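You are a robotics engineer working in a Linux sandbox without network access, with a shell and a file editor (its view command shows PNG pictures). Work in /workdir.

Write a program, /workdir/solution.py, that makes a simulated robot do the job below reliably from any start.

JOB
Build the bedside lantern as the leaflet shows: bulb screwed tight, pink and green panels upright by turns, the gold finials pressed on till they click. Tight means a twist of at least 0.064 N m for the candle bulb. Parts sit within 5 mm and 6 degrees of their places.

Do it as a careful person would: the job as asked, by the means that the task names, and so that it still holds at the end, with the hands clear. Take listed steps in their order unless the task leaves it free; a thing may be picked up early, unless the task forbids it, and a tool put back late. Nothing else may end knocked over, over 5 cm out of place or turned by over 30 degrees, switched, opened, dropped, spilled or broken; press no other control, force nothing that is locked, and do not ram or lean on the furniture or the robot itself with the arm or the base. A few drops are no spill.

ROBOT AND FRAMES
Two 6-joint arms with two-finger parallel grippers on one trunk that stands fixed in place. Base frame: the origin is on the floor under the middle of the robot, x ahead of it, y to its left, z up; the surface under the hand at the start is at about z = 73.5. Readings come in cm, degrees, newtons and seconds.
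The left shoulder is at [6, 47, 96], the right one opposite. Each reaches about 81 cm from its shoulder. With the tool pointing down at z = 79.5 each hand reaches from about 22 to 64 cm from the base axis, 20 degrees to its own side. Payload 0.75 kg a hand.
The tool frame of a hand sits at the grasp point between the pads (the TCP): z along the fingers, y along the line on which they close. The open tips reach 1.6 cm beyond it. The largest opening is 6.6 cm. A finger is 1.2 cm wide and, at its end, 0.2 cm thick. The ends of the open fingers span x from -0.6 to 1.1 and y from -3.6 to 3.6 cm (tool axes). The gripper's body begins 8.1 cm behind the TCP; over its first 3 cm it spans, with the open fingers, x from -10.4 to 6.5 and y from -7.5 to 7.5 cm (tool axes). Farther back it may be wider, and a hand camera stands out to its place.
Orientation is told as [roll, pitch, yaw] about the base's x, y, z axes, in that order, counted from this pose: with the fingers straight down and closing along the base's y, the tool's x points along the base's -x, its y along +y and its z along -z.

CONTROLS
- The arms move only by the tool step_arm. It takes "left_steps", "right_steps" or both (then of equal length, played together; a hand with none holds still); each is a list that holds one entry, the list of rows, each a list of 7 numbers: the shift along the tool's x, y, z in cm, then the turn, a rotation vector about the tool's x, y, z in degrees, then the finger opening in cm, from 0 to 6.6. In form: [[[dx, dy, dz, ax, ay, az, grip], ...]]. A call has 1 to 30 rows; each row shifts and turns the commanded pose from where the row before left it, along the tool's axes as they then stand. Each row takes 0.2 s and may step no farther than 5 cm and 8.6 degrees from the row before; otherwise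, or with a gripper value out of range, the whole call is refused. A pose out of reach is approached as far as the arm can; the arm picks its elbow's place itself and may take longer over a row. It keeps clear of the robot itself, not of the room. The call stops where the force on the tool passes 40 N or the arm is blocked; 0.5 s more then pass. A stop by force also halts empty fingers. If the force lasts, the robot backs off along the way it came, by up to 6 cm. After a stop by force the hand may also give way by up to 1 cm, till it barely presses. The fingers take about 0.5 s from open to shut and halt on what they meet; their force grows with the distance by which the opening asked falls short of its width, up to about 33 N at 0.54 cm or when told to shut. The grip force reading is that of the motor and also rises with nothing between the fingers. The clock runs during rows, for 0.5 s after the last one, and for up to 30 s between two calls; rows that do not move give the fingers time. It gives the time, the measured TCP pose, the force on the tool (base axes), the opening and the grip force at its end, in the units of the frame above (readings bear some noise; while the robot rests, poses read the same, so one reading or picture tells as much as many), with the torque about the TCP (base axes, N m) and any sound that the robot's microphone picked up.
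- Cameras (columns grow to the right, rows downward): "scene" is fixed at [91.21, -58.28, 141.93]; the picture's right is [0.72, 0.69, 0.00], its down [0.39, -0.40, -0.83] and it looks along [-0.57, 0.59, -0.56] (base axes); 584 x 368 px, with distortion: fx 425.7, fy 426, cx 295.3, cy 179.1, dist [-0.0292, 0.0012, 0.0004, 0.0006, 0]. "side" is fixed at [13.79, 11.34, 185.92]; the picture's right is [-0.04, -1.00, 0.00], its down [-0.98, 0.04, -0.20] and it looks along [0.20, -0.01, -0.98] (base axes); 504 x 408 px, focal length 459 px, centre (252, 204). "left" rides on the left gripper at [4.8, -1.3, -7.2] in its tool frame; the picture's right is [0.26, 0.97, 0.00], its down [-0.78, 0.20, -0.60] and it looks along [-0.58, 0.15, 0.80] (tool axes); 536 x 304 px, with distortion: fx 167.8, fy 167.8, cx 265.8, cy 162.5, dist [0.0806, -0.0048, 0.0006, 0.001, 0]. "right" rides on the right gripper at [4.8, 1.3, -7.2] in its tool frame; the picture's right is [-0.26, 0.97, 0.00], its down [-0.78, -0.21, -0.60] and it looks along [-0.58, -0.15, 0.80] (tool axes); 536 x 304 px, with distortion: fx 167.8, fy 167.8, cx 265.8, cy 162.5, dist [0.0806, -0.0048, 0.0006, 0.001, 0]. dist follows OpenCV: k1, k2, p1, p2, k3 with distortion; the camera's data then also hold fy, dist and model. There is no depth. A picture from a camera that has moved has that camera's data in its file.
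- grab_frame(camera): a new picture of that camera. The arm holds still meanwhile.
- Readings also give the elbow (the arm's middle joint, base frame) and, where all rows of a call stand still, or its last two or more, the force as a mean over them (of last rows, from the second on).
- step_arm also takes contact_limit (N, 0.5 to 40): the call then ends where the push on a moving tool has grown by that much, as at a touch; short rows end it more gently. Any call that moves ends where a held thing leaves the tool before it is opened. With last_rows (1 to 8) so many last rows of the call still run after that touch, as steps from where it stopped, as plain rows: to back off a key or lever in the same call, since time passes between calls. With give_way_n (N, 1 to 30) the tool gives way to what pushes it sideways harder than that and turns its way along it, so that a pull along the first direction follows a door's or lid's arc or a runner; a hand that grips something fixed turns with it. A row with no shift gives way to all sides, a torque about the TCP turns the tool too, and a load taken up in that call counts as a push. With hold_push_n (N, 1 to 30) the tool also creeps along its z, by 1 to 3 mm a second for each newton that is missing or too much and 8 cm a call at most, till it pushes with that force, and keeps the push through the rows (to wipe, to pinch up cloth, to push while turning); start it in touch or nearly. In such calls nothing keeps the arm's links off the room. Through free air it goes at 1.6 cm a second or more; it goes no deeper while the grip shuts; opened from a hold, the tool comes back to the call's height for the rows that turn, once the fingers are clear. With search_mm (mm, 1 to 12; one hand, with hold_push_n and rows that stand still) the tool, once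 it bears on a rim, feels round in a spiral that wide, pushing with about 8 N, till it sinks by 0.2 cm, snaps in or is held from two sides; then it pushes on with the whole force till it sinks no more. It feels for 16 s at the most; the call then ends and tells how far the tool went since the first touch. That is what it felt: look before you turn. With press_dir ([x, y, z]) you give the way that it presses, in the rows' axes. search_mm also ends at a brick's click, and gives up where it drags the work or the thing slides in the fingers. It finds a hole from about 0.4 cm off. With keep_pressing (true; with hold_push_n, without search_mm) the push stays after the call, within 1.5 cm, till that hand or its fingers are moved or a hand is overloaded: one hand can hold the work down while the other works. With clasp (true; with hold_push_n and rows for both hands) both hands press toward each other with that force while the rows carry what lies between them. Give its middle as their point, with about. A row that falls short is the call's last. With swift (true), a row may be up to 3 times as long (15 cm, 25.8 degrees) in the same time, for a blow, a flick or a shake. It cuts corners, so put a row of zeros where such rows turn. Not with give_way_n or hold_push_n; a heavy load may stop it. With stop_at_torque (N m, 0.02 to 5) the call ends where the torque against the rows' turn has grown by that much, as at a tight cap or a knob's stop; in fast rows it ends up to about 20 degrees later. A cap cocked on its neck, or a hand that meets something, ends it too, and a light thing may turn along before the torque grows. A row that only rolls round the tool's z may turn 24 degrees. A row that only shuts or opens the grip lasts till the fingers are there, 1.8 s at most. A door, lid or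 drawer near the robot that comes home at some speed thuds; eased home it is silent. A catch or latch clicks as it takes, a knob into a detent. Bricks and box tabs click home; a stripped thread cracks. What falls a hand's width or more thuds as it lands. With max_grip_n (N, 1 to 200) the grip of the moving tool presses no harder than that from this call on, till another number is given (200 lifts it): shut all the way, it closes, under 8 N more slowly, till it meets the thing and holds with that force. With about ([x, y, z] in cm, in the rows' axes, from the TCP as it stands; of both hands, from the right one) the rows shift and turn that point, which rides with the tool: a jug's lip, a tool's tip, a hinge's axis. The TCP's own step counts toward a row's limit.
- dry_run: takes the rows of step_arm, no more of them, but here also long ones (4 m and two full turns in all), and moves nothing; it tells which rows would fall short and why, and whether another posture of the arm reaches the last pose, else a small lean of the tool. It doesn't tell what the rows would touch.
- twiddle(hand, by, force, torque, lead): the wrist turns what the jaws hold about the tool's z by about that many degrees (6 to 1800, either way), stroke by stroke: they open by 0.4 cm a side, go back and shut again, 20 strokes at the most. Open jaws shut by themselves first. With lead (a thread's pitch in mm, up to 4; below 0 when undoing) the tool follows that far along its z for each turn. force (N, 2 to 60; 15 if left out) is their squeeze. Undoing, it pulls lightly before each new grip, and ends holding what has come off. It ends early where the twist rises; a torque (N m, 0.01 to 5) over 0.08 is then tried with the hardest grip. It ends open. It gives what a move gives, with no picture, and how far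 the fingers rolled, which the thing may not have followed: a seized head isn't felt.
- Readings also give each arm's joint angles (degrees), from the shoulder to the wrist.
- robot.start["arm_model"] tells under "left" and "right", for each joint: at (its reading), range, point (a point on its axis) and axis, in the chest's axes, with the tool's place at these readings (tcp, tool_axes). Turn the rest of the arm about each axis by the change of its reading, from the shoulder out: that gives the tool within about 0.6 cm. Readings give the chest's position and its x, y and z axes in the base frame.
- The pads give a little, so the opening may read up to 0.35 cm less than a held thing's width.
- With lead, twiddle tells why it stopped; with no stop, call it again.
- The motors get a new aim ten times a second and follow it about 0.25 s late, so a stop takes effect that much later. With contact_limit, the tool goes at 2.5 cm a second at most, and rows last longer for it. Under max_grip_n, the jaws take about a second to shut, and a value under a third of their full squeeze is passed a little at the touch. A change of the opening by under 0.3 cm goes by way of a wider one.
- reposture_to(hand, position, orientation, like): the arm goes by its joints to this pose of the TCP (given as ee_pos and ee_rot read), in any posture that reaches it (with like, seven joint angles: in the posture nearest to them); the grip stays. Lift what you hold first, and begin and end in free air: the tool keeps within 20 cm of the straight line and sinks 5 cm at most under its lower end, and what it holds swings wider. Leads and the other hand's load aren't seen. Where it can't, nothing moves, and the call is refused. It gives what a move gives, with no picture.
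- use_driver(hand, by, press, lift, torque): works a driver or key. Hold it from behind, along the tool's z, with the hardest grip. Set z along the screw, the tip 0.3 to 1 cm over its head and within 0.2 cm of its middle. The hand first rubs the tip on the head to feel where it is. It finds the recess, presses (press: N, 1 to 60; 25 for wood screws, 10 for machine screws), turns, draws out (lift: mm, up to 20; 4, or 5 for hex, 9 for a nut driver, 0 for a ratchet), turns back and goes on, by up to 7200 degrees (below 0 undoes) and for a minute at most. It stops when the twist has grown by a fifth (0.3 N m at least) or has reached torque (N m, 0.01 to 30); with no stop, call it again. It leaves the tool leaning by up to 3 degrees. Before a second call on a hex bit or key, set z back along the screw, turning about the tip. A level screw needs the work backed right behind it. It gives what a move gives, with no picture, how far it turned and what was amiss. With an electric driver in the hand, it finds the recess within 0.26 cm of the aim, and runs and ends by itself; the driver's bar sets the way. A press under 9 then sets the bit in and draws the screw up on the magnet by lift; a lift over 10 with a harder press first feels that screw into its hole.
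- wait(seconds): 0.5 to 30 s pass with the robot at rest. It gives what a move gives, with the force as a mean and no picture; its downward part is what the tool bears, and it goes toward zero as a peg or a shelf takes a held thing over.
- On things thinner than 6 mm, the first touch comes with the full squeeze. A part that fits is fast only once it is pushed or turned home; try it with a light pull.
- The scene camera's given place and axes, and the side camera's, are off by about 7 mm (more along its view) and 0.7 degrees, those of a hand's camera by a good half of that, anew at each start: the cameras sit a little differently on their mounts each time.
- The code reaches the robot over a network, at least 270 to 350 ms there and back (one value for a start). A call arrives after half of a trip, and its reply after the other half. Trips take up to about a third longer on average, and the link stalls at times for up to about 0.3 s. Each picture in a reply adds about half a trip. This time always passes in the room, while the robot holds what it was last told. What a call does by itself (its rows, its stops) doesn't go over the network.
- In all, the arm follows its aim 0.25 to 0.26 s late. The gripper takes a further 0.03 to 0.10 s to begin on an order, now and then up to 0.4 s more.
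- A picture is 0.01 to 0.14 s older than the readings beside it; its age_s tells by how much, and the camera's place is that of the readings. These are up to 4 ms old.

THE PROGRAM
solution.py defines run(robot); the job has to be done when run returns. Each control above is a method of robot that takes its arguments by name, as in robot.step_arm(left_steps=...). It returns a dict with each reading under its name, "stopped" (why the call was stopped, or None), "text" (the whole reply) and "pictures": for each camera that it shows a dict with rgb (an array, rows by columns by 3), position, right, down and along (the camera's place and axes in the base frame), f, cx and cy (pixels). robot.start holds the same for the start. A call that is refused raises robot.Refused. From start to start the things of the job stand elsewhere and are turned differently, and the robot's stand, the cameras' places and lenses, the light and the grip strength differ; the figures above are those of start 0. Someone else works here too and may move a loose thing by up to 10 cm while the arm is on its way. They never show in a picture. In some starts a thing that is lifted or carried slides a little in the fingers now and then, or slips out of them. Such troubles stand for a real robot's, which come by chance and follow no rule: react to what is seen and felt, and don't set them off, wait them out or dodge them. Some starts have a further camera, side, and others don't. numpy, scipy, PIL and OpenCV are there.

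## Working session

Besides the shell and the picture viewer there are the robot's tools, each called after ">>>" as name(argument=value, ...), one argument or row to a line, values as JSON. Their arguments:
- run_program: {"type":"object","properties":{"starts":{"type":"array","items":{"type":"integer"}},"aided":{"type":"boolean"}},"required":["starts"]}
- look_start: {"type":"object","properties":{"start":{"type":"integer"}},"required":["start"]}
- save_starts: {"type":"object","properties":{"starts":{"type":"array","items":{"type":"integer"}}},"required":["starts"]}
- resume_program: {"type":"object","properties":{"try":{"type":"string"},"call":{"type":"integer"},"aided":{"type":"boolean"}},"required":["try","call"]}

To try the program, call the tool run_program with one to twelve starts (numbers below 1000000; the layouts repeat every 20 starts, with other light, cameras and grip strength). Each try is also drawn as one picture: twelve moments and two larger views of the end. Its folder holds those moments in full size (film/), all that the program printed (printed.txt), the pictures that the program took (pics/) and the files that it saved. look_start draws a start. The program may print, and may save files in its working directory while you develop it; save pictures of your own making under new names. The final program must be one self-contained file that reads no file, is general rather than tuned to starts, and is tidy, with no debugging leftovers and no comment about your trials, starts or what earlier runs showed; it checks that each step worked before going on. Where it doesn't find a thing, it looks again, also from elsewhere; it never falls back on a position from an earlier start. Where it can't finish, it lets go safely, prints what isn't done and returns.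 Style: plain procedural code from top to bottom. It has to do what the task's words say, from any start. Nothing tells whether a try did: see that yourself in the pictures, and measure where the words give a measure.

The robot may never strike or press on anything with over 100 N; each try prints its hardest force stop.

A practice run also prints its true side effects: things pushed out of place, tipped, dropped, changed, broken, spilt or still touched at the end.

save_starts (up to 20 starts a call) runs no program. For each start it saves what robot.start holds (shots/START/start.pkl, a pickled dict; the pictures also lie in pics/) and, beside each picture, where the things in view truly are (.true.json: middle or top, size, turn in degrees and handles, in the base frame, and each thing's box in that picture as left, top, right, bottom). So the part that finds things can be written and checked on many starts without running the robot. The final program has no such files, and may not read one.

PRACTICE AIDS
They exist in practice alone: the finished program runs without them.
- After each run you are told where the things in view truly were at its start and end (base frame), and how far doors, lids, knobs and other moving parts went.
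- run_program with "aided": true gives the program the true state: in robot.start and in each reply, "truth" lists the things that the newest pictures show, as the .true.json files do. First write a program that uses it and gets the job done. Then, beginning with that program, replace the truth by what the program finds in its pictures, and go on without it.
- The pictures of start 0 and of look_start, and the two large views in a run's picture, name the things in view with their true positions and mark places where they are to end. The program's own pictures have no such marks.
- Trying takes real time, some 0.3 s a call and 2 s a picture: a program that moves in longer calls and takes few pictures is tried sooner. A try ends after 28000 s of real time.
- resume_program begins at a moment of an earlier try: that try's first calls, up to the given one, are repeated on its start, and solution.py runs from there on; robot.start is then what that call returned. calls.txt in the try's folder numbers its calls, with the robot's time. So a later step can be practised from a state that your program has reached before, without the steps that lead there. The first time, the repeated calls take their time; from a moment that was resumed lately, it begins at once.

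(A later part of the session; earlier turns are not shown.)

```bash
cd /workdir && cat src/p1.py src/p2.py src/p3.py
```

```text
"""Builds the bedside lantern: bulb, posts, pink panels, green panels, crown, finials.

Lengths are in cm and poses are 4 x 4 matrices in the robot's base frame.  One Kalman filter
holds the poses of all things and the errors of the arms and cameras; every picture corrects it
by matching the outlines of solid models to the colour edges that it shows.
"""
import itertools
import re

import cv2
import numpy as np
from scipy.spatial import ConvexHull, KDTree
from scipy.spatial.transform import Rotation

# ---------------------------------------------------------------- poses

X, Y, Z = np.eye(3)
DEG = np.pi / 180


def shift(x=0.0, y=0.0, z=0.0):
    pose = np.eye(4)
    pose[:3, 3] = x, y, z
    return pose


def turn(vector):
    """Pose that turns by a rotation vector given in radians."""
    pose = np.eye(4)
    pose[:3, :3] = cv2.Rodrigues(np.asarray(vector, float))[0]
    return pose


def spin(degrees):
    return turn(Z * degrees * DEG)


def pitch(degrees):
    return turn(Y * degrees * DEG)


def inverse(pose):
    return np.linalg.inv(pose)


def apply(pose, points):
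    return np.asarray(points, float) @ pose[:3, :3].T + pose[:3, 3]


def rotation_of(pose):
    return Rotation.from_matrix(pose[:3, :3]).as_rotvec()


def heading(vector):
    return np.arctan2(vector[1], vector[0]) / DEG


def length(vectors):
    return np.linalg.norm(vectors, axis=-1)


def unit(vectors):
    return vectors / (length(vectors)[..., None] + 1e-12)


# ---------------------------------------------------------------- arms

SIDES = ("left", "right")
OTHER = {"left": "right", "right": "left"}
SIGN = {"left": -1, "right": 1}
SHOULDER = {"left": np.array([6.0, 47, 96]), "right": np.array([6.0, -47, 96])}
LINKS = np.array([[0, 0, 0], [5.955, 0, 30], [0, 0, 30], [0, 0, 0], [0, 0, 0], [0, 0, 20]])
LINK_MASS = np.array([0, 0.8, 0.7, 0, 0, 0.9])
DOWN = np.diag([-1.0, 1, -1, 1])


def chain(side, angles):
    """Tool pose at these joint angles, each joint's twist, and the weight that turns each joint."""
    pose, axes, points = shift(*SHOULDER[side]), [], []
    for angle, axis, link in zip(angles, [Z * SIGN[side], Y, Y, Z * SIGN[side], Y, Z * SIGN[side]], LINKS):
        axes.append(pose[:3, :3] @ axis)
        points.append(pose[:3, 3])
        pose = pose @ turn(axis * angle) @ shift(*link)
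    axes, points = np.array(axes), np.array(points)
    middles = (points + np.vstack([points[1:], pose[:3, 3]])) / 2
    levers = np.array([LINK_MASS[k:] @ (middles[k:] - points[k]) for k in range(6)])
    load = (np.cross(levers, -Z) * axes).sum(1) / 100
    return pose, np.hstack([np.cross(points, axes), axes]).T, load


def joints_for(side, pose):
    """Joint angles that put the tool at this pose, elbow up."""
    upper, fore, bend = length(LINKS[1]), LINKS[2, 2], np.arctan2(LINKS[1, 0], LINKS[1, 2])
    wrist = apply(pose, -LINKS[5]) - SHOULDER[side]
    reach = length(wrist)
    rise = np.arccos(np.clip((upper ** 2 + reach ** 2 - fore ** 2) / (2 * upper * reach), -1, 1))
    elbow = np.arccos(np.clip((reach ** 2 - upper ** 2 - fore ** 2) / (2 * upper * fore), -1, 1)) + bend
    waist, lift = heading(wrist) * DEG, np.arccos(wrist[2] / reach) - rise - bend
    rest = (turn(Z * waist) @ turn(Y * (lift + elbow))).T @ pose
    roll, twist = np.arctan2(rest[1, 2], rest[0, 2]), np.arctan2(rest[2, 1], -rest[2, 0])
    sign = SIGN[side]
    return np.array([sign * waist, lift, elbow, sign * roll, np.arccos(np.clip(rest[2, 2], -1, 1)), sign * twist])


def read_pose(reply, side):
    pose = shift(*reply[side + "_ee_pos"])
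    pose[:3, :3] = Rotation.from_euler("xyz", reply[side + "_ee_rot"], degrees=True).as_matrix()
    return pose @ DOWN


# ---------------------------------------------------------------- shapes

COLOURS = {"red": (115, 25, 22), "teal": (85, 100, 93), "wood": (175, 135, 80), "cream": (195, 170, 110),
           "gold": (115, 85, 20), "white": (140, 135, 127), "pink": (150, 110, 108), "green": (120, 125, 75),
           "steel": (80, 88, 82), "maroon": (45, 13, 12), "black": (12, 12, 11), "other": (110, 105, 95)}
COLOUR_INDEX = {name: k for k, name in enumerate(COLOURS)}
CHROMA = np.array([[1, -1, 0], [0, 1, -1], [0.12, 0.12, 0.12]], np.float32)


def chroma_of(rgb):
    """Warmth, yellowness and lightness of colours, and how golden they are whatever the light."""
    warm, yellow, light = np.moveaxis(rgb @ CHROMA.T, -1, 0)
    golden = (yellow - 0.5 * warm) / (light / CHROMA[2, 0] + 30)
    return np.stack([warm, yellow, light, 600 * np.clip(golden, 0.02, 0.19)], -1).astype(np.float32)


PALETTE = chroma_of(np.array(list(COLOURS.values())))

PANELS = ("pink", "green")
MAT_TOP, TABLE_TOP = 74.4, 73.5
MAT_HALF = np.array([15.1, 42.6])
RING = 8.0
CORNERS = [spin(60 * k) @ shift(RING) for k in range(6)]
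SLOTS = [spin(60 * k + 30) @ shift(RING * np.cos(30 * DEG)) @ spin(90) for k in range(6)]


def solid(colour, points, traced=True):
    """A convex piece: its faces, and samples of its edges with the normals of the two faces at each."""
    hull = ConvexHull(points)
    samples = []
    for face, (corners, neighbours) in enumerate(zip(hull.simplices, hull.neighbors)):
        for k, other in enumerate(neighbours):
            normals = hull.equations[[face, other], :3]
            if face < other and normals[0] @ normals[1] < 0.99999:
                start, end = points[np.delete(corners, k)]
                count = int(length(end - start) / 0.6) + 1
                step = (end - start) / count
                along = start + (np.arange(count)[:, None] + 0.5) * step
                samples.append(np.hstack([along, np.tile([*step, *normals.ravel()], (count, 1))]))
    return {"colour": COLOUR_INDEX[colour], "faces": np.unique(hull.equations.round(6), axis=0),
            "edges": np.vstack(samples) if traced else np.zeros((0, 12)), "points": points,
            "cloud": np.vstack([points, np.vstack(samples)[:, :3]])}


def lathe(colour, profile, at=np.eye(4), sides=20, traced=True):
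    angles = np.arange(sides) * 2 * np.pi / sides
    points = [[radius * np.cos(a), radius * np.sin(a), z] for radius, z in profile for a in angles]
    return solid(colour, apply(at, points), traced)


def block(colour, half_x, half_y, low, high, at=np.eye(4), traced=True):
    corners = list(itertools.product((-half_x, half_x), (-half_y, half_y), (low, high)))
    return solid(colour, apply(at, corners), traced)


def finger(sign):
    """A finger, with its pad in the plane y = 0."""
    tip = np.array([[0.682, 0.06, 1.835], [-0.262, 0.002, 1.667], [1.441, 1.781, -2], [-1.591, 0.373, -2],
                    [1.441, 0.373, -2], [-0.8, 1.781, -2]])
    root = np.array([[x, y, z] for x in (-1.8, 1.7) for y, z in ((0.5, -2), (1.8, -2), (2.7, -3), (3.4, -6), (0.5, -6))])
    return [solid("black", tip * [1, sign, 1]), solid("black", root * [1, sign, 1], False)]


def panel(colour):
    return [block("red", 2.93, 0.21, 0, 13.5),
            *[block(colour, 2.5, 0.005, 1.2, 12.9, shift(0, y)) for y in (-0.21, 0.21)]]


def shape(solids):
    points = np.vstack([piece["points"] for piece in solids])
    cloud = np.vstack([piece["cloud"] for piece in solids])
    cloud = cloud[np.unique((cloud / 0.5).round(), axis=0, return_index=True)[1]]
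    return {"solids": solids, "edges": np.vstack([piece["edges"] for piece in solids]),
            "piece": np.concatenate([np.full(len(piece["edges"]), k) for k, piece in enumerate(solids)]),
            "points": points, "cloud": cloud, "low": points.min(0), "high": points.max(0)}


SHAPES = {kind: shape(solids) for kind, solids in {
    "mat": [block("teal", *MAT_HALF, -0.01, 0), block("cream", *(MAT_HALF + 1), -0.9, -0.01, traced=False),
            block("wood", *(MAT_HALF + [5, 20]), -2, -0.9, traced=False)],
    "base": [lathe("red", [(10.33, 0), (10.33, 1.86), (10.17, 2)], sides=6),
             lathe("white", [(1.34, 2), (1.34, 5.4)]), lathe("white", [(1.61, 2), (1.61, 3.3)]),
             *[lathe("red", [(0.92, 2), (0.92, 3.97)], corner) for corner in CORNERS],
             *[block("red", 3.1, 0.8, 2, 3.4, slot) for slot in SLOTS]],
    "crown": [*[piece for colour, low, high in (("maroon", 0, -0.01), ("red", 1, 0)) for piece in (
                  *[lathe(colour, [(1.1, 1.05 * low), (1.1, 1.06 + high)], corner) for corner in CORNERS],
                  *[block(colour, 3.3, 0.59, 0.96 * low, 0.97 + high, slot) for slot in SLOTS],
                  *[block(colour, 7.2, 0.29, 0.17 + 0.64 * low, 0.82 + high, spin(60 * k)) for k in range(3)])],
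              lathe("maroon", [(1.21, 0), (1.21, 1.05)]), lathe("maroon", [(0.87, 1), (0.87, 2.9)]),
              lathe("red", [(0.87, 2.9), (1.2, 3.17), (0.61, 3.85)])],
    "post": [lathe("red", [(0.42, 0), (0.42, 2)]), lathe("red", [(0.7, 1.96), (0.7, 13.76)]),
             lathe("red", [(0.32, 13.5), (0.32, 15.63), (0.08, 16.06)]),
             lathe("gold", [(0.73, 2.7), (0.73, 3.05)]), lathe("gold", [(0.73, 12.65), (0.73, 13.03)])],
    "cup": [lathe("wood", [(1.06, 0), (1.06, 1.6)])],
    "pink": panel("pink"),
    "green": panel("green"),
    "stand": [block("wood", 2.47, 0.86, 0, 1.32)],
    "finial": [lathe("gold", [(0.84, 0), (0.84, 1.15)]),
               lathe("gold", [(0.78, 1.15), (0.92, 1.42), (0.74, 1.85), (0.44, 2.13), (0.1, 2.38)])],
    "bulb": [lathe("steel", [(0.62, 0), (0.62, 2.2)]),
             lathe("white", [(0.97, 2.2), (1.77, 4.2), (1.77, 5.8), (0.81, 8.2), (0.1, 8.85)])],
    "ring": [lathe("wood", [(1.45, 0), (1.45, 1.4)])],
    "hand": [block("black", 2.6, 7.5, -12, -8.1), block("black", 3.2, 3.2, -24, -12),
             block("black", 2.2, 2.8, -11, -7, shift(4.4)), block("black", 4.2, 2.6, -16, -9, shift(-6.3))],
    "forearm": [block("black", 3, 3, -30, 2)],
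    "finger-": finger(-1),
    "finger+": finger(1),
}.items()}


# ---------------------------------------------------------------- what is known

STATE_SIZE = 6 * 56
PLAY = np.array([0.06, 0.06, 0.06, 0.1, 0.1, 0.1])     # degrees of error that come and go in each joint
FADE = 10                                              # degrees of travel over which they change
known = {}      # the filter: "mean" and "cov" of the corrections to all poses
things = {}     # name -> kind, parent, pose in the parent, and place in the filter
arms = {}       # side -> joint readings, commanded pose, opening and what the hand holds


class Trouble(Exception):
    """A step didn't work."""


def declare(name, spread, kind=None, parent=None, pose=np.eye(4), pivot=None):
    """Enters a thing into the filter, or enters it anew.

    The spread tells how unsure its pose is, along and about the parent's axes: 3 x cm, 3 x degrees."""
    taken = {thing["slot"].start for other, thing in things.items() if other != name}
    first = min(set(range(0, STATE_SIZE, 6)) - taken)
    slot, pivot = slice(first, first + 6), pose[:3, 3] if pivot is None else pivot
    things[name] = {"kind": kind, "parent": parent, "pivot": pivot, "pose": shift(*-pivot) @ pose, "slot": slot}
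    known["mean"][slot] = known["cov"][slot] = known["cov"][:, slot] = 0
    loosen(name, spread)


def loosen(name, spread):
    slot = things[name]["slot"]
    known["cov"][slot, slot] += np.diag(spread) ** 2


def joint_errors(side, load):
    offset, flex, play = (known["mean"][things[f"{side} {what}"]["slot"]] for what in ("offset", "flex", "play"))
    return (offset + flex * load + play) * DEG


def locate(name):
    """True pose of a thing or hand, and how its twist follows from the filter's state."""
    if name is None:
        return np.eye(4), np.zeros((6, STATE_SIZE))
    if name in SIDES:
        angles = arms[name]["angles"]
        load = chain(name, angles)[2]
        pose, twists, _ = chain(name, angles + joint_errors(name, load))
        jacobian = np.zeros((6, STATE_SIZE))
        for what, gain in (("offset", 1), ("flex", load), ("play", 1)):
            jacobian[:, things[f"{name} {what}"]["slot"]] = twists * gain * DEG
        return pose, jacobian
    if name not in things:
        raise Trouble(f"the {name} isn't to be seen")
    thing = things[name]
    pose, jacobian = locate(thing["parent"])
    change = known["mean"][thing["slot"]]
    pose = pose @ shift(*thing["pivot"] + change[:3])
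    axes = pose[:3, :3]
    jacobian[:, thing["slot"]] = np.block([[axes, np.cross(pose[:3, 3], axes.T).T * DEG], [0 * axes, axes * DEG]])
    return pose @ turn(change[3:] * DEG) @ thing["pose"], jacobian


def pose_of(name):
    return locate(name)[0]


def present(name):
    """Whether it is known where a thing is."""
    return name is None or name in SIDES or (name in things and present(things[name]["parent"]))


def bodies():
    return [name for name, thing in things.items() if thing["kind"] and present(name)]


def family(name):
    """A thing and all that rests on it."""
    return [name] + [member for other in things if things[other]["parent"] == name for member in family(other)]


def loose(name):
    return things[name]["parent"] in (None, "mat")


def carrier(name):
    """The hand that a thing rides on, if any."""
    parent = things[name]["parent"]
    return parent if parent in SIDES or parent is None else carrier(parent)


# ---------------------------------------------------------------- pictures

def camera_pose(picture):
    pose = shift(*picture["position"])
    pose[:3, :3] = np.transpose([picture["right"], picture["down"], picture["along"]])
    return pose


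def project(picture, eye, points):
    """Pixels of these points, and which of them lie in the picture."""
    local = apply(inverse(eye), points)
    depth = np.maximum(local[..., 2], 1e-3)
    x, y = np.clip(local[..., 0] / depth, -2.2, 2.2), np.clip(local[..., 1] / depth, -2.2, 2.2)
    k1, k2, p1, p2, _ = picture["dist"] if picture.get("dist") is not None else np.zeros(5)
    r2 = x * x + y * y
    gain = 1 + k1 * r2 + k2 * r2 * r2
    u = picture["f"] * (x * gain + 2 * p1 * x * y + p2 * (r2 + 2 * x * x)) + picture["cx"]
    v = picture.get("fy", picture["f"]) * (y * gain + p1 * (r2 + 2 * y * y) + 2 * p2 * x * y) + picture["cy"]
    height, width = picture["rgb"].shape[:2]
    inside = (local[..., 2] > 1) & (u > 2) & (u < width - 3) & (v > 2) & (v < height - 3)
    return np.stack([u, v], -1).astype(np.float32), inside


def sample(image, pixels):
    return cv2.remap(image, pixels[..., 0], pixels[..., 1], cv2.INTER_CUBIC, borderMode=cv2.BORDER_REPLICATE)


def ramp(value, low, high):
    return np.clip((value - low) / (high - low), 0, 1)


def likeness(chroma, colour):
    """How surely each pixel has this colour."""
    warm, yellow, light = np.moveaxis(chroma, -1, 0)[:3]
    total = light / CHROMA[2, 0] + 30
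    warm, yellow = warm / total, yellow / total
    if colour == "teal":
        return ramp(warm, -0.005, -0.025) * ramp(yellow, 0.1, 0.07)
    if colour == "red":
        return ramp(warm - 1.2 * yellow, 0.015, 0.05)
    if colour == "pink":
        return ramp(warm - 1.2 * yellow, 0.015, 0.05) * ramp(warm, 0.26, 0.18)
    if colour == "green":
        return ramp(yellow, 0.06, 0.09) * ramp(warm, 0.035, 0.015)
    if colour == "white":
        return ramp(abs(warm), 0.04, 0.02) * ramp(yellow, 0.07, 0.045) * ramp(total, 300, 420)
    if colour == "wood":
        return ramp(yellow, 0.08, 0.11) * ramp(warm, 0.05, 0.08) * ramp(warm, 0.25, 0.2)
    return ramp(yellow - 0.5 * warm, 0.08, 0.16) * ramp(warm, -0.02, 0.02)


def cast(origin, targets, poses):
    """For rays from origin through targets: where each first meets a body (1 at the target), and its colour."""
    nearest = np.full(len(targets), np.inf)
    colour = np.full(len(targets), COLOUR_INDEX["other"])
    for name, pose in poses.items():
        model = SHAPES[things[name]["kind"]]
        start = apply(inverse(pose), origin)
        rays = (targets - origin) @ pose[:3, :3] + 1e-12
        ends = (model["low"] - start) / rays, (model["high"] - start) / rays
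        close = np.flatnonzero(np.minimum(*ends).max(1) <= np.maximum(*ends).min(1))
        for piece in model["solids"] if len(close) else ():
            slope = rays[close] @ piece["faces"][:, :3].T + 1e-12
            reach = -(piece["faces"] @ [*start, 1]) / slope
            enter, leave = np.where(slope < 0, reach, -np.inf).max(1), np.where(slope > 0, reach, np.inf).min(1)
            hit = (enter < leave) & (enter > 0) & (enter < nearest[close])
            nearest[close[hit]], colour[close[hit]] = enter[hit], piece["colour"]
    return nearest, colour


def outlines(picture, eye, names):
    """Samples of the outlines that the named bodies should show, with the colour step across each."""
    poses = {name: pose_of(name) for name in bodies()}
    origin, columns = eye[:3, 3], []
    for k, name in enumerate(names):
        model, pose = SHAPES[things[name]["kind"]], poses[name]
        point, step, first, second = np.split(model["edges"], 4, axis=1)
        ray = point - apply(inverse(pose), origin)
        rim = (ray * first).sum(1) * (ray * second).sum(1) < 0
        rim[rim] = project(picture, eye, apply(pose, point[rim]))[1]
        across = np.cross(step[rim], unit(ray[rim]))
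        normal = unit(across * np.sign((across * (first + second)[rim]).sum(1))[:, None])
        colour = np.array([piece["colour"] for piece in model["solids"]])[model["piece"][rim]]
        columns.append((np.full(rim.sum(), k), point[rim], normal, length(across), colour,
                        apply(pose, point[rim]), normal @ pose[:3, :3].T))
    owner, point, normal, span, colour, world, outward = (np.concatenate(column) for column in zip(*columns))
    pixel = 0.01 / (length(project(picture, eye, world + 0.01 * outward)[0] - project(picture, eye, world)[0]) + 1e-6)
    probes = world + np.array([-0.8, 0.8, -2.4, 2.4])[:, None, None] * outward * pixel[:, None]
    depth, seen = (result.reshape(4, -1) for result in cast(origin, probes.reshape(-1, 3), poses))
    behind = (depth - 1) * length(world - origin)
    step = PALETTE[seen[0]] - PALETTE[seen[1]]
    step[:, 3] *= np.array([things[name]["kind"] == "finial" for name in names])[owner]
    paper = np.array([COLOUR_INDEX.get(things[name]["kind"], -1) for name in names])[owner]
    own = ((seen[0] == colour) & (behind[0] > -1.5)) | ((seen[0] == paper) & (behind[0] > -5))
    keep = own & (behind[1] > -0.6) & (length(step) > 22)
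    weight = np.minimum(span / pixel, 4) / 4 * np.where((seen[0] == seen[2]) & (seen[1] == seen[3]), 1, 0.25)
    edges = {"owner": owner, "point": point, "normal": normal, "pixel": pixel, "weight": weight,
             "step": step / (length(step)[:, None] ** 2 + 1e-6), "inner": seen[0], "outer": seen[1]}
    return {key: value[keep] for key, value in edges.items()}


def place_edges(edges, names, camera):
    """The samples as they now lie, and how a change of the state would shift each across its outline."""
    eye, eye_jacobian = locate(camera)
    poses, jacobians = (np.array(column) for column in zip(*map(locate, names)))
    poses = poses[edges["owner"]]
    world = np.einsum("nij,nj->ni", poses[:, :3, :3], edges["point"]) + poses[:, :3, 3]
    outward = np.einsum("nij,nj->ni", poses[:, :3, :3], edges["normal"])
    levers = np.hstack([outward, np.cross(world, outward)]) / edges["pixel"][:, None]
    rows = np.zeros((len(world), STATE_SIZE))
    for k, jacobian in enumerate(jacobians):
        rows[edges["owner"] == k] = levers[edges["owner"] == k] @ (jacobian - eye_jacobian)
    return eye, world, outward * edges["pixel"][:, None], rows


def seek_edges(picture, eye, world, outward, edges, radius):
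    """How many pixels outward of each sample its colour step lies, and whether there is one."""
    offsets = np.linspace(-1, 1, 33) * radius[:, None]
    half = np.maximum(0.8, radius / 12)[:, None]
    inner, outer = (sample(picture["chroma"], project(picture, eye, world[:, None] + at[..., None] * outward[:, None])[0])
                    for at in (offsets - half, offsets + half))
    response = np.einsum("nsc,nc->ns", inner - outer, edges["step"])
    peaks = np.zeros_like(response)
    peaks[:, 1:-1] = response[:, 1:-1] * (response[:, 1:-1] >= np.maximum(response[:, :-2], response[:, 2:]))
    peaks /= 0.25 + np.maximum(inner[..., 2], outer[..., 2]) / 48
    best = np.argmax(np.minimum(peaks, 0.3 + 0.2 * peaks) * np.exp(-0.7 * np.linspace(-1, 1, 33) ** 2), 1)
    offset, peak = offsets[np.arange(len(world)), best], peaks[np.arange(len(world)), best]
    inside = sample(picture["chroma"], project(picture, eye, (world + (offset[:, None] - 3) * outward)[None])[0])[0]
    return offset, (peak > 0.1) & ((edges["inner"] != COLOUR_INDEX["teal"]) | (likeness(inside, "teal") > 0.3))


def correct(picture, camera, names):
    """Corrects the filter by a picture, seeking the outlines widely at first and then ever more narrowly."""
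    prior, cov = known["mean"].copy(), known["cov"]
    drift = np.inf
    for scale in (2.5, 1.6, 1.0, 0.6, 0.35, 0.2, 0, 0, 0):
        if drift > 1.5:
            edges, drift = outlines(picture, pose_of(camera), names), 0
        if len(edges["owner"]) == 0:
            return {}
        eye, world, outward, rows = place_edges(edges, names, camera)
        used = np.flatnonzero(abs(rows).sum(0) * np.diag(cov) > 0)
        rows, gain = rows[:, used], cov[:, used]
        radius = np.clip(scale * np.sqrt(abs((rows @ gain[used]) * rows).sum(1)), 2.5, 36)
        offset, found = seek_edges(picture, eye, world, outward, edges, radius)
        target, miss = offset + rows @ (known["mean"] - prior)[used], offset
        for softness in (0.6, 0.35, 0.25):
            weight = found * edges["weight"] / ((softness * radius) ** 2 + miss ** 2) / 2
            information = rows.T @ (rows * weight[:, None])
            mix = gain @ np.linalg.inv(np.eye(len(used)) + information @ gain[used])
            change = mix @ (rows.T @ (weight * target))
            miss = target - rows @ change[used]
        known["mean"] = prior + change
        moved = np.percentile(abs(miss - offset), 99)
        drift += moved
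        if radius.max() == 2.5 and moved < 0.25:
            break
    cov = cov - mix @ information @ gain.T
    known["cov"] = (cov + cov.T) / 2
    good = edges["weight"] * found * (abs(miss) < 1.2)
    due, met = (np.bincount(edges["owner"], amount, len(names)) for amount in (edges["weight"], good))
    return {name: (due[k], met[k] / due[k]) for k, name in enumerate(names) if due[k] > 0}


def prepare(picture, camera):
    smooth = cv2.GaussianBlur(picture["rgb"].astype(np.float32), (0, 0), 0.5)
    return {**picture, "camera": camera, "chroma": chroma_of(smooth)}


def take_readings(reply):
    for side in SIDES:
        arm = arms[side]
        arm["read"] = read_pose(reply, side)
        arm["opening"] = reply[side + "_opening"]
        arm["force"] = np.array(reply[side + "_contact_force"])
        set_angles(side, joints_for(side, arm["read"]))
        for sign, mark in ((-1, "-"), (1, "+")):
            things[f"{side} finger{mark}"]["pivot"] = Y * sign * arm["opening"] / 2


def set_angles(side, angles):
    """Takes new joint readings; the play that was measured in the joints fades as they move."""
    arm, slot = arms[side], things[side + " play"]["slot"]
    kept = np.exp(-abs(angles - arm.get("angles", angles)).max() / (FADE * DEG))
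    arm["angles"] = angles
    known["mean"][slot] *= kept
    known["cov"][slot] *= kept
    known["cov"][:, slot] *= kept
    loosen(side + " play", PLAY * np.sqrt(1 - kept ** 2))


def set_up(start):
    things.clear()
    known.update(mean=np.zeros(STATE_SIZE), cov=np.zeros((STATE_SIZE, STATE_SIZE)), snapped=False, busy="right",
                 done=set(), faint=[], berth=0.0)
    for side in SIDES:
        mount = inverse(read_pose(start, side)) @ camera_pose(start["pictures"][side])
        arms[side] = {"mount": mount, "held": None, "grip": 6.6, "way": np.ones(6), "aim": None, "watching": False}
        declare(side + " offset", [0.6, 0.6, 0.8, 2, 2, 3])
        declare(side + " flex", [0, 0.2, 0.2, 0.5, 0.5, 0])
        declare(side + " play", PLAY)
        declare(side + " camera", [0.35, 0.35, 0.6, 0.4, 0.4, 0.4], parent=side, pose=mount)
        for mark in "-+":
            declare(f"{side} finger{mark}", [0, 0.02, 0, 0, 0, 0], "finger" + mark, side)
    take_readings(start)
```

```bash
cd /workdir && cat src/p4.py src/p5.py
```

```text
# ---------------------------------------------------------------- finding things

CELL = 0.4
GRID = np.stack(np.meshgrid(np.arange(6, 84, CELL), np.arange(-80, 80, CELL), indexing="ij"), -1)


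def ring_of(radius, z, count=8, phase=0):
    angles = phase * DEG + np.arange(count) * 2 * np.pi / count
    return np.stack([radius * np.cos(angles), radius * np.sin(angles), np.full(count, z)], 1)


def frame_of(margin):
    half_x, half_y = MAT_HALF + margin
    return np.array([[sign * half_x, y, 0] for sign in (-1, 1) for y in np.linspace(-40, 40, 14)]
                    + [[x, sign * half_y, 0] for sign in (-1, 1) for x in np.linspace(-13, 13, 9)])


def paper_probes(colour):
    face = np.array([[x, 0, z] for x in (-1.8, 0, 1.8) for z in (3, 6, 9, 12)])
    rim = np.array([[x, 0, z] for x in (-2.7, 2.7) for z in (3, 6, 9, 12)] + [[x, 0, 13.2] for x in (-2, 0, 2)])
    return [(colour, 1, face), ("red", 0.5, rim), ("red", -0.5, rim * [1.45, 1, 1])]


# For each kind: a colour, whether it is due (+) or not (-), and the points where that holds.
PROBES = {
    "mat": [("teal", 0.5, frame_of(-0.6)), ("teal", 0.5, frame_of(-2)),
            ("teal", -0.5, frame_of(0.6)), ("teal", -0.5, frame_of(2))],
    "base": [("red", 0.5, ring_of(9.6, 2, 6)), ("red", 0.5, ring_of(4.5, 2, 6)), ("red", -0.5, ring_of(10, 2, 6, 30)),
             ("white", 0.5, ring_of(1, 5))],
    "crown": [("red", 0.5, ring_of(8.5, 1, 6)), ("red", 0.5, ring_of(6.9, 1, 6, 30)),
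              ("red", -0.5, ring_of(4.4, 1, 6, 30)), ("red", -0.5, ring_of(8.6, 1, 6, 30))],
    "pink": paper_probes("pink"),
    "green": paper_probes("green"),
    "post": [("red", 1, np.array([[0, 0, z] for z in (4, 6, 8, 10, 12)])),
             ("red", -0.7, np.vstack([ring_of(1.6, z) for z in (4, 8, 12)]))],
    "bulb": [("white", 1, np.vstack([ring_of(0.7, z, 4) for z in (4.5, 6, 7.5)])),
             ("white", -1, np.vstack([ring_of(3.2, z) for z in (4.5, 6)]))],
    "ring": [("wood", 1, ring_of(1.1, 1.5)), ("wood", -0.6, ring_of(0.2, 1.5, 3)), ("wood", -0.4, ring_of(2.2, 1.5))],
    "finial": [("gold", 1, np.vstack([ring_of(0.4, z, 4) for z in (0.5, 1.5)])), ("gold", -1, ring_of(1.9, 1))],
}


def turned(first, last, step, pose=np.eye(4)):
    return [spin(angle) @ pose for angle in np.arange(first, last, step)]


def lying(middle, radius, slope=0):
    return turned(0, 360, 15, shift(z=radius) @ pitch(90 + slope) @ shift(z=-middle))


# For each kind, the ways in which it may rest on the table.
UPRIGHT = [np.eye(4)]
RESTS = {"base": [turned(0, 60, 4)], "crown": [turned(0, 60, 4)], "ring": [UPRIGHT],
         "pink": [turned(0, 180, 10)], "green": [turned(0, 180, 10)], "bulb": [UPRIGHT, lying(4.2, 1.77, -15)],
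         "post": [UPRIGHT, lying(8, 0.73)], "finial": [UPRIGHT, lying(1.1, 0.85)]}


def lies(pose):
    return pose[2, 2] < 0.9


def ground(points):
    """Height of what lies under these points: the mat or the table."""
    if "mat" not in things:
        return np.full(points.shape[:-1], MAT_TOP)
    mat = pose_of("mat")
    return np.where((abs((points[..., :2] - mat[:2, 3]) @ mat[:2, :2]) < MAT_HALF + 1.45).all(-1), MAT_TOP, TABLE_TOP)


def recall(picture):
    """Sets the arm that took a picture as it then stood, and notes where its camera was."""
    side, picture["eye"] = picture["camera"], camera_pose(picture)
    if side in SIDES:
        set_angles(side, joints_for(side, picture["eye"] @ inverse(arms[side]["mount"])))
        picture["eye"] = pose_of(side + " camera")


def unexplained(picture):
    """Mask of the pixels that show neither a known body nor the black robot."""
    recall(picture)
    mask = (picture["chroma"][..., 2] > 8).astype(np.float32)
    for name in bodies():
        for piece in SHAPES[things[name]["kind"]]["solids"] if name != "mat" else ():
            pixels, inside = project(picture, picture["eye"], apply(pose_of(name), piece["points"]))
            if inside.any():
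                cv2.fillConvexPoly(mask, cv2.convexHull(pixels.round().astype(np.int32)), 0)
    return cv2.erode(mask, np.ones((3, 3)))


def score_map(kind, pictures, rests):
    """For each cell of the table: how well the colours agree with this kind there, and in which of these poses."""
    masks = [unexplained(picture) for picture in pictures]
    colours = {colour for colour, _, _ in PROBES[kind]}
    maps = [{colour: np.dstack([likeness(picture["chroma"], colour) * mask, mask]) for colour in colours}
            for picture, mask in zip(pictures, masks)]
    layers, scores = {}, []
    for rest in rests:
        score = np.zeros(GRID.shape[:2], np.float32)
        for colour, weight, points in PROBES[kind]:
            for x, y, z in apply(rest, points):
                level = round(2 * z) / 2
                if (colour, level) not in layers:
                    plane = np.dstack([GRID, ground(GRID) + level])
                    total = np.array([0.1, 0.6], np.float32)
                    for picture, images in zip(pictures, maps):
                        pixels, inside = project(picture, picture["eye"], plane)
                        total = total + np.clip(sample(images[colour], pixels), 0, 1) * inside[..., None]
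                    layers[colour, level] = total[..., 0] / total[..., 1]
                score += weight / len(points) * np.roll(layers[colour, level], (-round(x / CELL), -round(y / CELL)), (0, 1))
        scores.append(score)
    return np.max(scores, 0), np.argmax(scores, 0)


def proposals(kind, pictures, rests):
    """Poses of things of this kind that the pictures may show, the likeliest first."""
    score, choice = score_map(kind, pictures, rests)
    if "mat" in things:
        on_mat = (GRID - pose_of("mat")[:2, 3]) @ pose_of("mat")[:2, :2]
        score *= ramp(((abs(on_mat) - MAT_HALF) / [12, 24]).max(2), 1, 0) ** 0.5
    while score.max() > 0.2:
        cell = np.unravel_index(np.argmax(score), score.shape)
        yield shift(*GRID[cell], ground(GRID[cell])) @ rests[choice[cell]]
        score[length(GRID - GRID[cell]) < max(2.0, SHAPES[kind]["high"][0])] = 0


def learn_from(picture, names=None):
    side = picture["camera"]
    recall(picture)
    names = [name for name in names or bodies() if "finger" not in name or carrier(name) == side]
    return correct(picture, side + " camera", names)


def snapshot():
    return known["mean"].copy(), known["cov"].copy(), dict(things)


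def go_back(saved):
    known["mean"], known["cov"] = saved[0].copy(), saved[1].copy()
    things.clear()
    things.update(saved[2])


def agreement(names, pictures):
    """How much outline of these things the pictures should show, and the share of it that they do."""
    saved = snapshot()
    matches = [match for picture in pictures for match in learn_from(picture, names).values()]
    go_back(saved)
    due = sum(amount for amount, _ in matches)
    return due, sum(amount * share for amount, share in matches) / (due + 5)


def paper_of(name, pictures):
    """The colour that a panel's paper shows in these pictures."""
    points = apply(pose_of(name), [[x, 0, z] for x in np.linspace(-2, 2, 5) for z in np.linspace(2, 12, 11)])
    votes = dict.fromkeys(PANELS, 0)
    for picture in pictures:
        recall(picture)
        origin = picture["eye"][:3, 3]
        pixels, inside = project(picture, picture["eye"], points[None])
        hidden = cast(origin, points, {other: pose_of(other) for other in bodies() if other != name})[0] < 1
        facing = ramp(abs(unit(points - origin) @ pose_of(name)[:3, 1]), 0.06, 0.3)
        for colour in PANELS:
            votes[colour] += (likeness(sample(picture["chroma"], pixels), colour) * inside * ~hidden * facing).sum()
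    note("paper", name, votes["pink"], votes["green"])
    return max(votes, key=votes.get) if max(votes.values()) > 2 + 1.5 * min(votes.values()) else None


def fit(name, parent, pose, pictures):
    """Enters a thing near this pose and fits it to the pictures.  Gives the share of its outline that they show."""
    kind = name.split()[0]
    spread = [0.05, 0.05, 0.1, 1, 1, 1] if parent else [0.4, 0.4, 0.02, 0, 0, 15 if kind == "finial" else 6]
    declare(name, spread, kind, parent, pose, apply(pose, Z * SHAPES[kind]["high"][2] / 2 * (parent is None)))
    for picture in pictures:
        learn_from(picture, family(name))
    return agreement(family(name), pictures)[1] * (kind not in PANELS or paper_of(name, pictures) == kind)


def try_rests(name, pictures, margin):
    """Tries whether a loose finial fits the pictures better, by this margin, when it stands or lies in another way."""
    pose, (due, share) = pose_of(name), agreement([name], pictures)
    middle, standing = apply(pose, 1.1 * Z), not lies(pose)
    if standing and share > 0.95 * due / (due + 5):
        return
    before, best = snapshot(), (share + margin, snapshot())
    for rest in [spin(heading(pose[:3, 0]) * standing)] + RESTS["finial"][1][::3]:
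        other = fit(name, None, shift(*middle[:2], ground(middle)) @ rest, pictures)
        if other > best[0]:
            best = other, snapshot()
        go_back(before)
    go_back(best[1])
    note("rests", name, share, best[0], pose_of(name)[:3, 2])


def overlaps(name):
    """Whether a thing on the table takes the room of another."""
    def points_of(other):
        return apply(pose_of(other), SHAPES[things[other]["kind"]]["cloud"])
    others = [points_of(other) for other in bodies() if other.split()[0] in RESTS and other not in family(name)]
    return bool(others) and np.mean(KDTree(np.vstack(others)).query(points_of(name))[0] < 0.6) > 0.3


def find(names, pictures, seats):
    """Enters things of one kind under these names, where the pictures show some that aren't yet known."""
    kind, fits = names[0].split()[0], []
    groups = [((None, pose) for rests in [rests] for pose in proposals(kind, pictures, rests)) for rests in RESTS[kind]]
    for group in groups + [seats]:
        wanted = len(names) - sum(share > 0.7 and kind != "finial" for share, _, _ in fits)
        for parent, pose in itertools.islice(group, max(0, 2 * wanted + 4)):
            if wanted <= 0:
                break
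            for each in turned(0, 360, 60 if len(family(names[0])) > 1 else 360):
                saved = snapshot()
                fits.append((fit(names[0], parent, pose @ each, pictures), parent, pose @ each))
                note("find", names[0], fits[-1][0], pose_of(names[0])[:3, 3], pose[2, 2])
                go_back(saved)
                wanted -= fits[-1][0] > 0.7
    for share, parent, pose in sorted(fits, key=lambda entry: -entry[0]):
        saved, name = snapshot(), next((name for name in names if name not in things), None)
        if name and share > 0.4 and (fit(name, parent, pose, pictures) < 0.55 or (parent is None and overlaps(name))):
            go_back(saved)
# ---------------------------------------------------------------- moving

REACH = 59.7                                               # from the shoulder to the wrist
LIMITS = np.array([[-170, -95, 20, -100, 12, -165], [170, 67, 170, 100, 120, 165]]) * DEG
SAG = np.array([0, 1.55, 1.2, 5.3, 3.3, 0])                # degrees that each joint yields to the arm's weight
FRICTION = np.array([0.12, 0.21, 0.46, 0.1, 0.16, 0.12])   # degrees by which each joint trails its aim
DRAG = np.array([0, 0.82, 0, 0, 0, 0])                     # and how that grows with the weight
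STIFFNESS = np.array([43, 265, 227, 10, 37, 10]) * 100.0   # N cm per radian
TRUNK_FRONT, TRUNK_TOP = 18.5, 90                          # the hands stay out of the room behind and below these


def listen(reply):
    """Notes whether a finial has snapped on, or has popped off again."""
    for sound in re.findall("snap|click|pop", " ".join(re.findall("heard:.*", reply.get("text", "")))):
        known["snapped"] = sound != "pop"
    return reply


def call(robot, control, **arguments):
    try:
        take_readings(reply := listen(getattr(robot, control)(**arguments)))
    except robot.Refused as refusal:
        raise Trouble(f"a move was refused: {refusal}") from refusal
    return reply


def wanted_readings(side, pose):
    angles = joints_for(side, pose)
    return angles - joint_errors(side, chain(side, angles)[2])


def stretch(side, pose):
    return length(apply(pose, -LINKS[5]) - SHOULDER[side])


def reachable(side, pose):
    angles, hand = joints_for(side, pose), apply(pose, SHAPES["hand"]["cloud"])
    return (stretch(side, pose) <= REACH + 0.01 and (angles > LIMITS[0]).all() and (angles < LIMITS[1]).all()
            and not ((hand[:, 0] < TRUNK_FRONT + known["berth"]) & (hand[:, 2] < TRUNK_TOP)).any())


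def leaned(side, pose, pivot):
    """This pose, leaned toward the shoulder about a pivot just as far as is needed to reach it."""
    axis = unit(np.cross(Z, SHOULDER[side] - pivot))
    for _ in range(20):
        excess = stretch(side, pose) - REACH
        if excess < 0.005:
            break
        pose = shift(*pivot) @ turn(axis * excess / length(apply(pose, -LINKS[5]) - pivot)) @ shift(*-pivot) @ pose
    return pose


def command_for(side, readings):
    """The pose to command so that the soft joints, moving on as they last did, come to these readings."""
    load = chain(side, readings)[2]
    angles = readings + (arms[side]["way"] * (FRICTION + DRAG * abs(load)) - SAG * load) * DEG
    angles[2] = max(angles[2], LIMITS[0, 2])
    return chain(side, angles)[0]


def resume_control(robot, side):
    """Sets the commanded pose anew, to where the arm now stands."""
    arm = arms[side]
    for _ in range(4):
        arm["command"], arm["aim"] = command_for(side, arm["angles"]), None
        position, angles = arm["command"][:3, 3], np.insert(joints_for(side, arm["command"]) / DEG, 2, 0)
        orientation = Rotation.from_matrix((arm["command"] @ DOWN)[:3, :3]).as_euler("xyz", degrees=True)
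        try:
            call(robot, "reposture_to", hand=side, position=position.tolist(), orientation=orientation.tolist(),
                 like=angles.tolist())
            return
        except Trouble:
            call(robot, "step_arm", **{side + "_steps": [rows_to(side, shift(z=2) @ arm["command"])]})


def rows_to(side, command):
    arm, rows = arms[side], []
    change = inverse(arm["command"]) @ command
    rotation = rotation_of(change)
    count = int(max(length(change[:3, 3]) / 4.9, length(rotation) / (8.4 * DEG))) + 1
    for k in range(count):
        step = apply(turn(-rotation * k / count), change[:3, 3] / count)
        rows.append([*step.tolist(), *(rotation / count / DEG).tolist(), float(arm["grip"])])
    arm["command"] = command
    return rows


def eased(side, waypoints, pace):
    """Joint readings, one set per row, along these waypoints: at most pace cm a row, slower at both ends."""
    waypoints = np.array(waypoints)
    poses = [chain(side, angles)[0] for angles in waypoints]
    costs = [max(length(b[:3, 3] - a[:3, 3]), length(rotation_of(inverse(a) @ b)) / DEG / 2.2,
                 abs(after - before).max() / DEG / 3.5, 1e-6) / pace
             for a, b, before, after in zip(poses, poses[1:], waypoints, waypoints[1:])]
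    marks = np.concatenate([[0], np.cumsum(costs)])
    count = int(marks[-1] + 2 * min(1, marks[-1]) ** 0.5) + 1
    speeds = np.minimum(np.minimum(np.arange(count) + 1, np.arange(count, 0, -1) - 0.4) / 3, 1)
    times = np.cumsum(speeds) / speeds.sum() * marks[-1]
    return np.transpose([np.interp(times, marks, column) for column in waypoints.T])


def rows_along(side, path, pace):
    """Rows that take the hand through a list of true poses."""
    arm, rows = arms[side], []
    here = arm["angles"] if arm["aim"] is None else arm["aim"]
    for readings in eased(side, [here] + [wanted_readings(side, pose) for pose in path], pace):
        arm["way"] = np.where(abs(readings - here) > 0.01 * DEG, np.sign(readings - here), arm["way"])
        rows += rows_to(side, command_for(side, readings))
        here = readings
    arm["aim"] = here
    return rows


def play(robot, side, rows, **options):
    known["busy"] = side
    for first in range(0, len(rows), 30):
        reply = call(robot, "step_arm", **{side + "_steps": [rows[first:first + 30]]}, **options)
        if reply["stopped"] or "out of reach" in reply["text"]:
            known["berth"] += 0.7 * ("robot's body" in reply["text"])
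            resume_control(robot, side)
            raise Trouble(f"the {side} arm was stopped: {reply['stopped'] or 'out of reach'}")


def follow(robot, side, path, pace=3.2, onward=False):
    """Takes the hand through a list of poses: from where it is, or onward from where it was last aimed."""
    if not onward:
        arms[side]["aim"] = None
    play(robot, side, rows_along(side, path, pace))


def push(robot, side, force, point):
    """Has the hand push down on a point that it touches, without pushing it sideways."""
    arm = arms[side]
    torques = chain(side, arm["angles"])[1].T @ [0, 0, -force, *np.cross(point, -force * Z)]
    arm["way"] = np.clip(torques / force / 3, -1, 1)
    angles = joints_for(side, command_for(side, arm["angles"]))
    play(robot, side, rows_to(side, chain(side, angles + torques / STIFFNESS)[0]))


def set_grip(robot, side, opening, **options):
    arms[side]["grip"] = opening
    play(robot, side, [[0, 0, 0, 0, 0, 0, float(opening)]], **options)


def look(robot, side, free=True):
    """Takes a picture and corrects the filter by it.  After a free move, also learns how the arm's aim drifts."""
    arm = arms[side]
    picture = prepare(listen(robot.grab_frame(camera=side))["pictures"][side], side)
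    loosen(side + " offset", [0.02] * 6)
    picture["match"] = learn_from(picture)
    if free and arm["aim"] is not None:
        gain = 0.2 / max(1, length((arm["read"] - chain(side, arm["aim"])[0])[:3, 3]) / 0.5)
        arm["command"] = chain(side, joints_for(side, arm["command"]) + gain * (arm["angles"] - arm["aim"]))[0]
    arm["aim"] = None
    return picture


# ---------------------------------------------------------------- keeping clear

SAFE_HEIGHT = MAT_TOP + 21.5
RIM = np.array([[x, y, 0] for x in np.linspace(-1, 1, 65) for y in np.linspace(-1, 1, 175)
                if max(abs(x), abs(y)) == 1]) * [*MAT_HALF + 1, 0]
LEAFLET = np.array([[18 + 0.6 * z, y, z] for y in np.arange(-40, 41, 2.0) for z in np.arange(0, 26, 2.0)])


def obstacles(*ignored):
    """Points on everything that stands in the room."""
    clouds = [apply(pose_of(name), SHAPES[things[name]["kind"]]["cloud"]) for name in bodies()
              if name != "mat" and name not in ignored and not carrier(name)]
    return np.vstack([*clouds, apply(pose_of("mat"), np.vstack([RIM, LEAFLET]))])


def outfit(opening, load=None):
    """The shapes that move with a hand, each with its pose in the tool frame; load is one more such pair."""
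    parts = [("hand", np.eye(4)), ("finger-", shift(0, -opening / 2)), ("finger+", shift(0, opening / 2))]
    return parts + [load] if load else parts


def load_of(side):
    name = arms[side]["held"]
    return name and (things[name]["kind"], inverse(pose_of(side)) @ pose_of(name))


def lowest(pose, parts):
    return min(apply(pose @ at, SHAPES[kind]["points"])[:, 2].min() for kind, at in parts)


def clearance(side, pose, parts, cloud):
    """How far the forearm and what moves with the hand keep from these points, up to 2 cm."""
    angles = joints_for(side, pose)
    forearm = shift(*apply(pose, -LINKS[5])) @ turn(Z * SIGN[side] * angles[0]) @ turn(Y * (angles[1] + angles[2]))
    least = 2.0
    for kind, at in [("forearm", forearm)] + [(kind, pose @ at) for kind, at in parts]:
        model, local = SHAPES[kind], apply(inverse(at), cloud)
        local = local[((local > model["low"] - least) & (local < model["high"] + least)).all(1)]
        for piece in model["solids"] if len(local) else ():
            least = min(least, (local @ piece["faces"][:, :3].T + piece["faces"][:, 3]).max(1).min())
    return least


def rising(side, pose, parts, depth):
    """Poses from this one up to the safe height; where the reach ends, they lean about a point below."""
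    path, pivot = [pose], (pose @ parts[-1][1])[:3, 3] - Z * depth
    while lowest(path[-1], parts) < SAFE_HEIGHT and len(path) < 30:
        rise = 1.5 * len(path)
        path.append(leaned(side, shift(z=rise) @ pose, pivot + Z * rise))
    return path


def way_up(side, pose, parts, cloud):
    """The roomiest path from this pose to the safe height, and what its narrows cost."""
    best = np.inf, rising(side, pose, parts, 0)
    for aside, depth in itertools.product((0, 2.5, -2.5) if parts[-1][0] in PANELS else (0,), (0, 300)):
        path = [pose @ shift(0, aside * k / 2) for k in range(2) if aside]
        path += rising(side, pose @ shift(0, aside), parts, depth)
        cost = 0.1 * abs(aside)
        for step in path:
            room = clearance(side, step, parts, cloud) if reachable(side, step) else -9
            cost += 0.3 * max(0, 1.3 - room) ** 2 + 20 * max(0, 0.15 - room)
            if cost >= best[0]:
                break
        else:
            best = cost, path
        if best[0] < 0.25:
            break
    return best


def joint_line(side, start, end):
    first, last = np.clip([joints_for(side, start), joints_for(side, end)], *LIMITS)
    return [chain(side, angles)[0] for angles in np.linspace(first, last, int(abs(last - first).max() / (4 * DEG)) + 2)]


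def crossing(side, start, goal, parts):
    """A path between two poses at the safe height that keeps above it."""
    floor = min(SAFE_HEIGHT, lowest(start, parts), lowest(goal, parts)) - 0.7
    for rise in (0, 2, 5, 10, 15):
        ends = [leaned(side, shift(z=rise) @ pose, pose[:3, 3] - 300 * Z) for pose in (start, goal)]
        line = joint_line(side, *ends)
        if min(lowest(pose, parts) for pose in line) > floor:
            break
    return line + [goal]


def rise(robot, side, pace=2.4):
    """Takes the hand, and what it holds, up to the safe height."""
    parts = outfit(arms[side]["opening"], load_of(side))
    path = way_up(side, pose_of(side), parts, obstacles())[1]
    if len(path) > 1:
        follow(robot, side, path[1:], pace)


def cross(robot, side, goal, opening=None):
    """Takes the hand to a pose at or above the safe height, and opens it on the way."""
    parts = outfit(arms[side]["opening"], load_of(side))
    if lowest(pose_of(side), parts) < SAFE_HEIGHT - 1:
        rise(robot, side)
    arms[side].update(grip=arms[side]["grip"] if opening is None else opening, watching=False)
    follow(robot, side, crossing(side, pose_of(side), goal, parts))


def hand_over(side, point, tilt=0, twist=0):
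    """Tool pose at a point, facing away from the shoulder (or twisted from that) and tilted outward."""
    return shift(*point) @ spin(heading(point - SHOULDER[side]) + twist) @ pitch(-tilt) @ DOWN


def park(robot, side):
    pose = hand_over(side, np.array([30.0, -44 * SIGN[side], 112]))
    if length(pose_of(side)[:3, 3] - pose[:3, 3]) > 4:
        cross(robot, side, pose)


def make_room(robot, side, spot):
    """Parks a hand, unless it is watching well away from this spot."""
    if not arms[side]["watching"] or length((pose_of(side)[:3, 3] - spot)[:2]) < 24:
        park(robot, side)


def watch(robot, side):
    """Brings a hand to where its camera sees the base from the side."""
    way = (pose_of("base")[:3, 3] - SHOULDER[side]) * [1, 1, 0]
    pose = hand_over(side, SHOULDER[side] + way - 29 * unit(way) + 7 * Z, 38)
    if length(way) > 50 and reachable(side, pose) and length(pose_of(side)[:3, 3] - pose[:3, 3]) > 4:
        cross(robot, side, pose, 6.6)
        arms[side]["watching"] = True


def view_of(side, point, distance, twist=0):
    """Tool pose from which the hand's camera sees a point well clear of the fingers."""
    point = np.maximum(point, [TRUNK_FRONT, -np.inf, 0])
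    pose = hand_over(side, point, -10, twist - 0.8 * heading(point - SHOULDER[side]))
    pose = leaned(side, pose @ shift(-4.8 + 0.2 * distance, 0, 7.2 - distance), point)
    return rising(side, pose, outfit(6.6, load_of(side)), 300)[-1]
```

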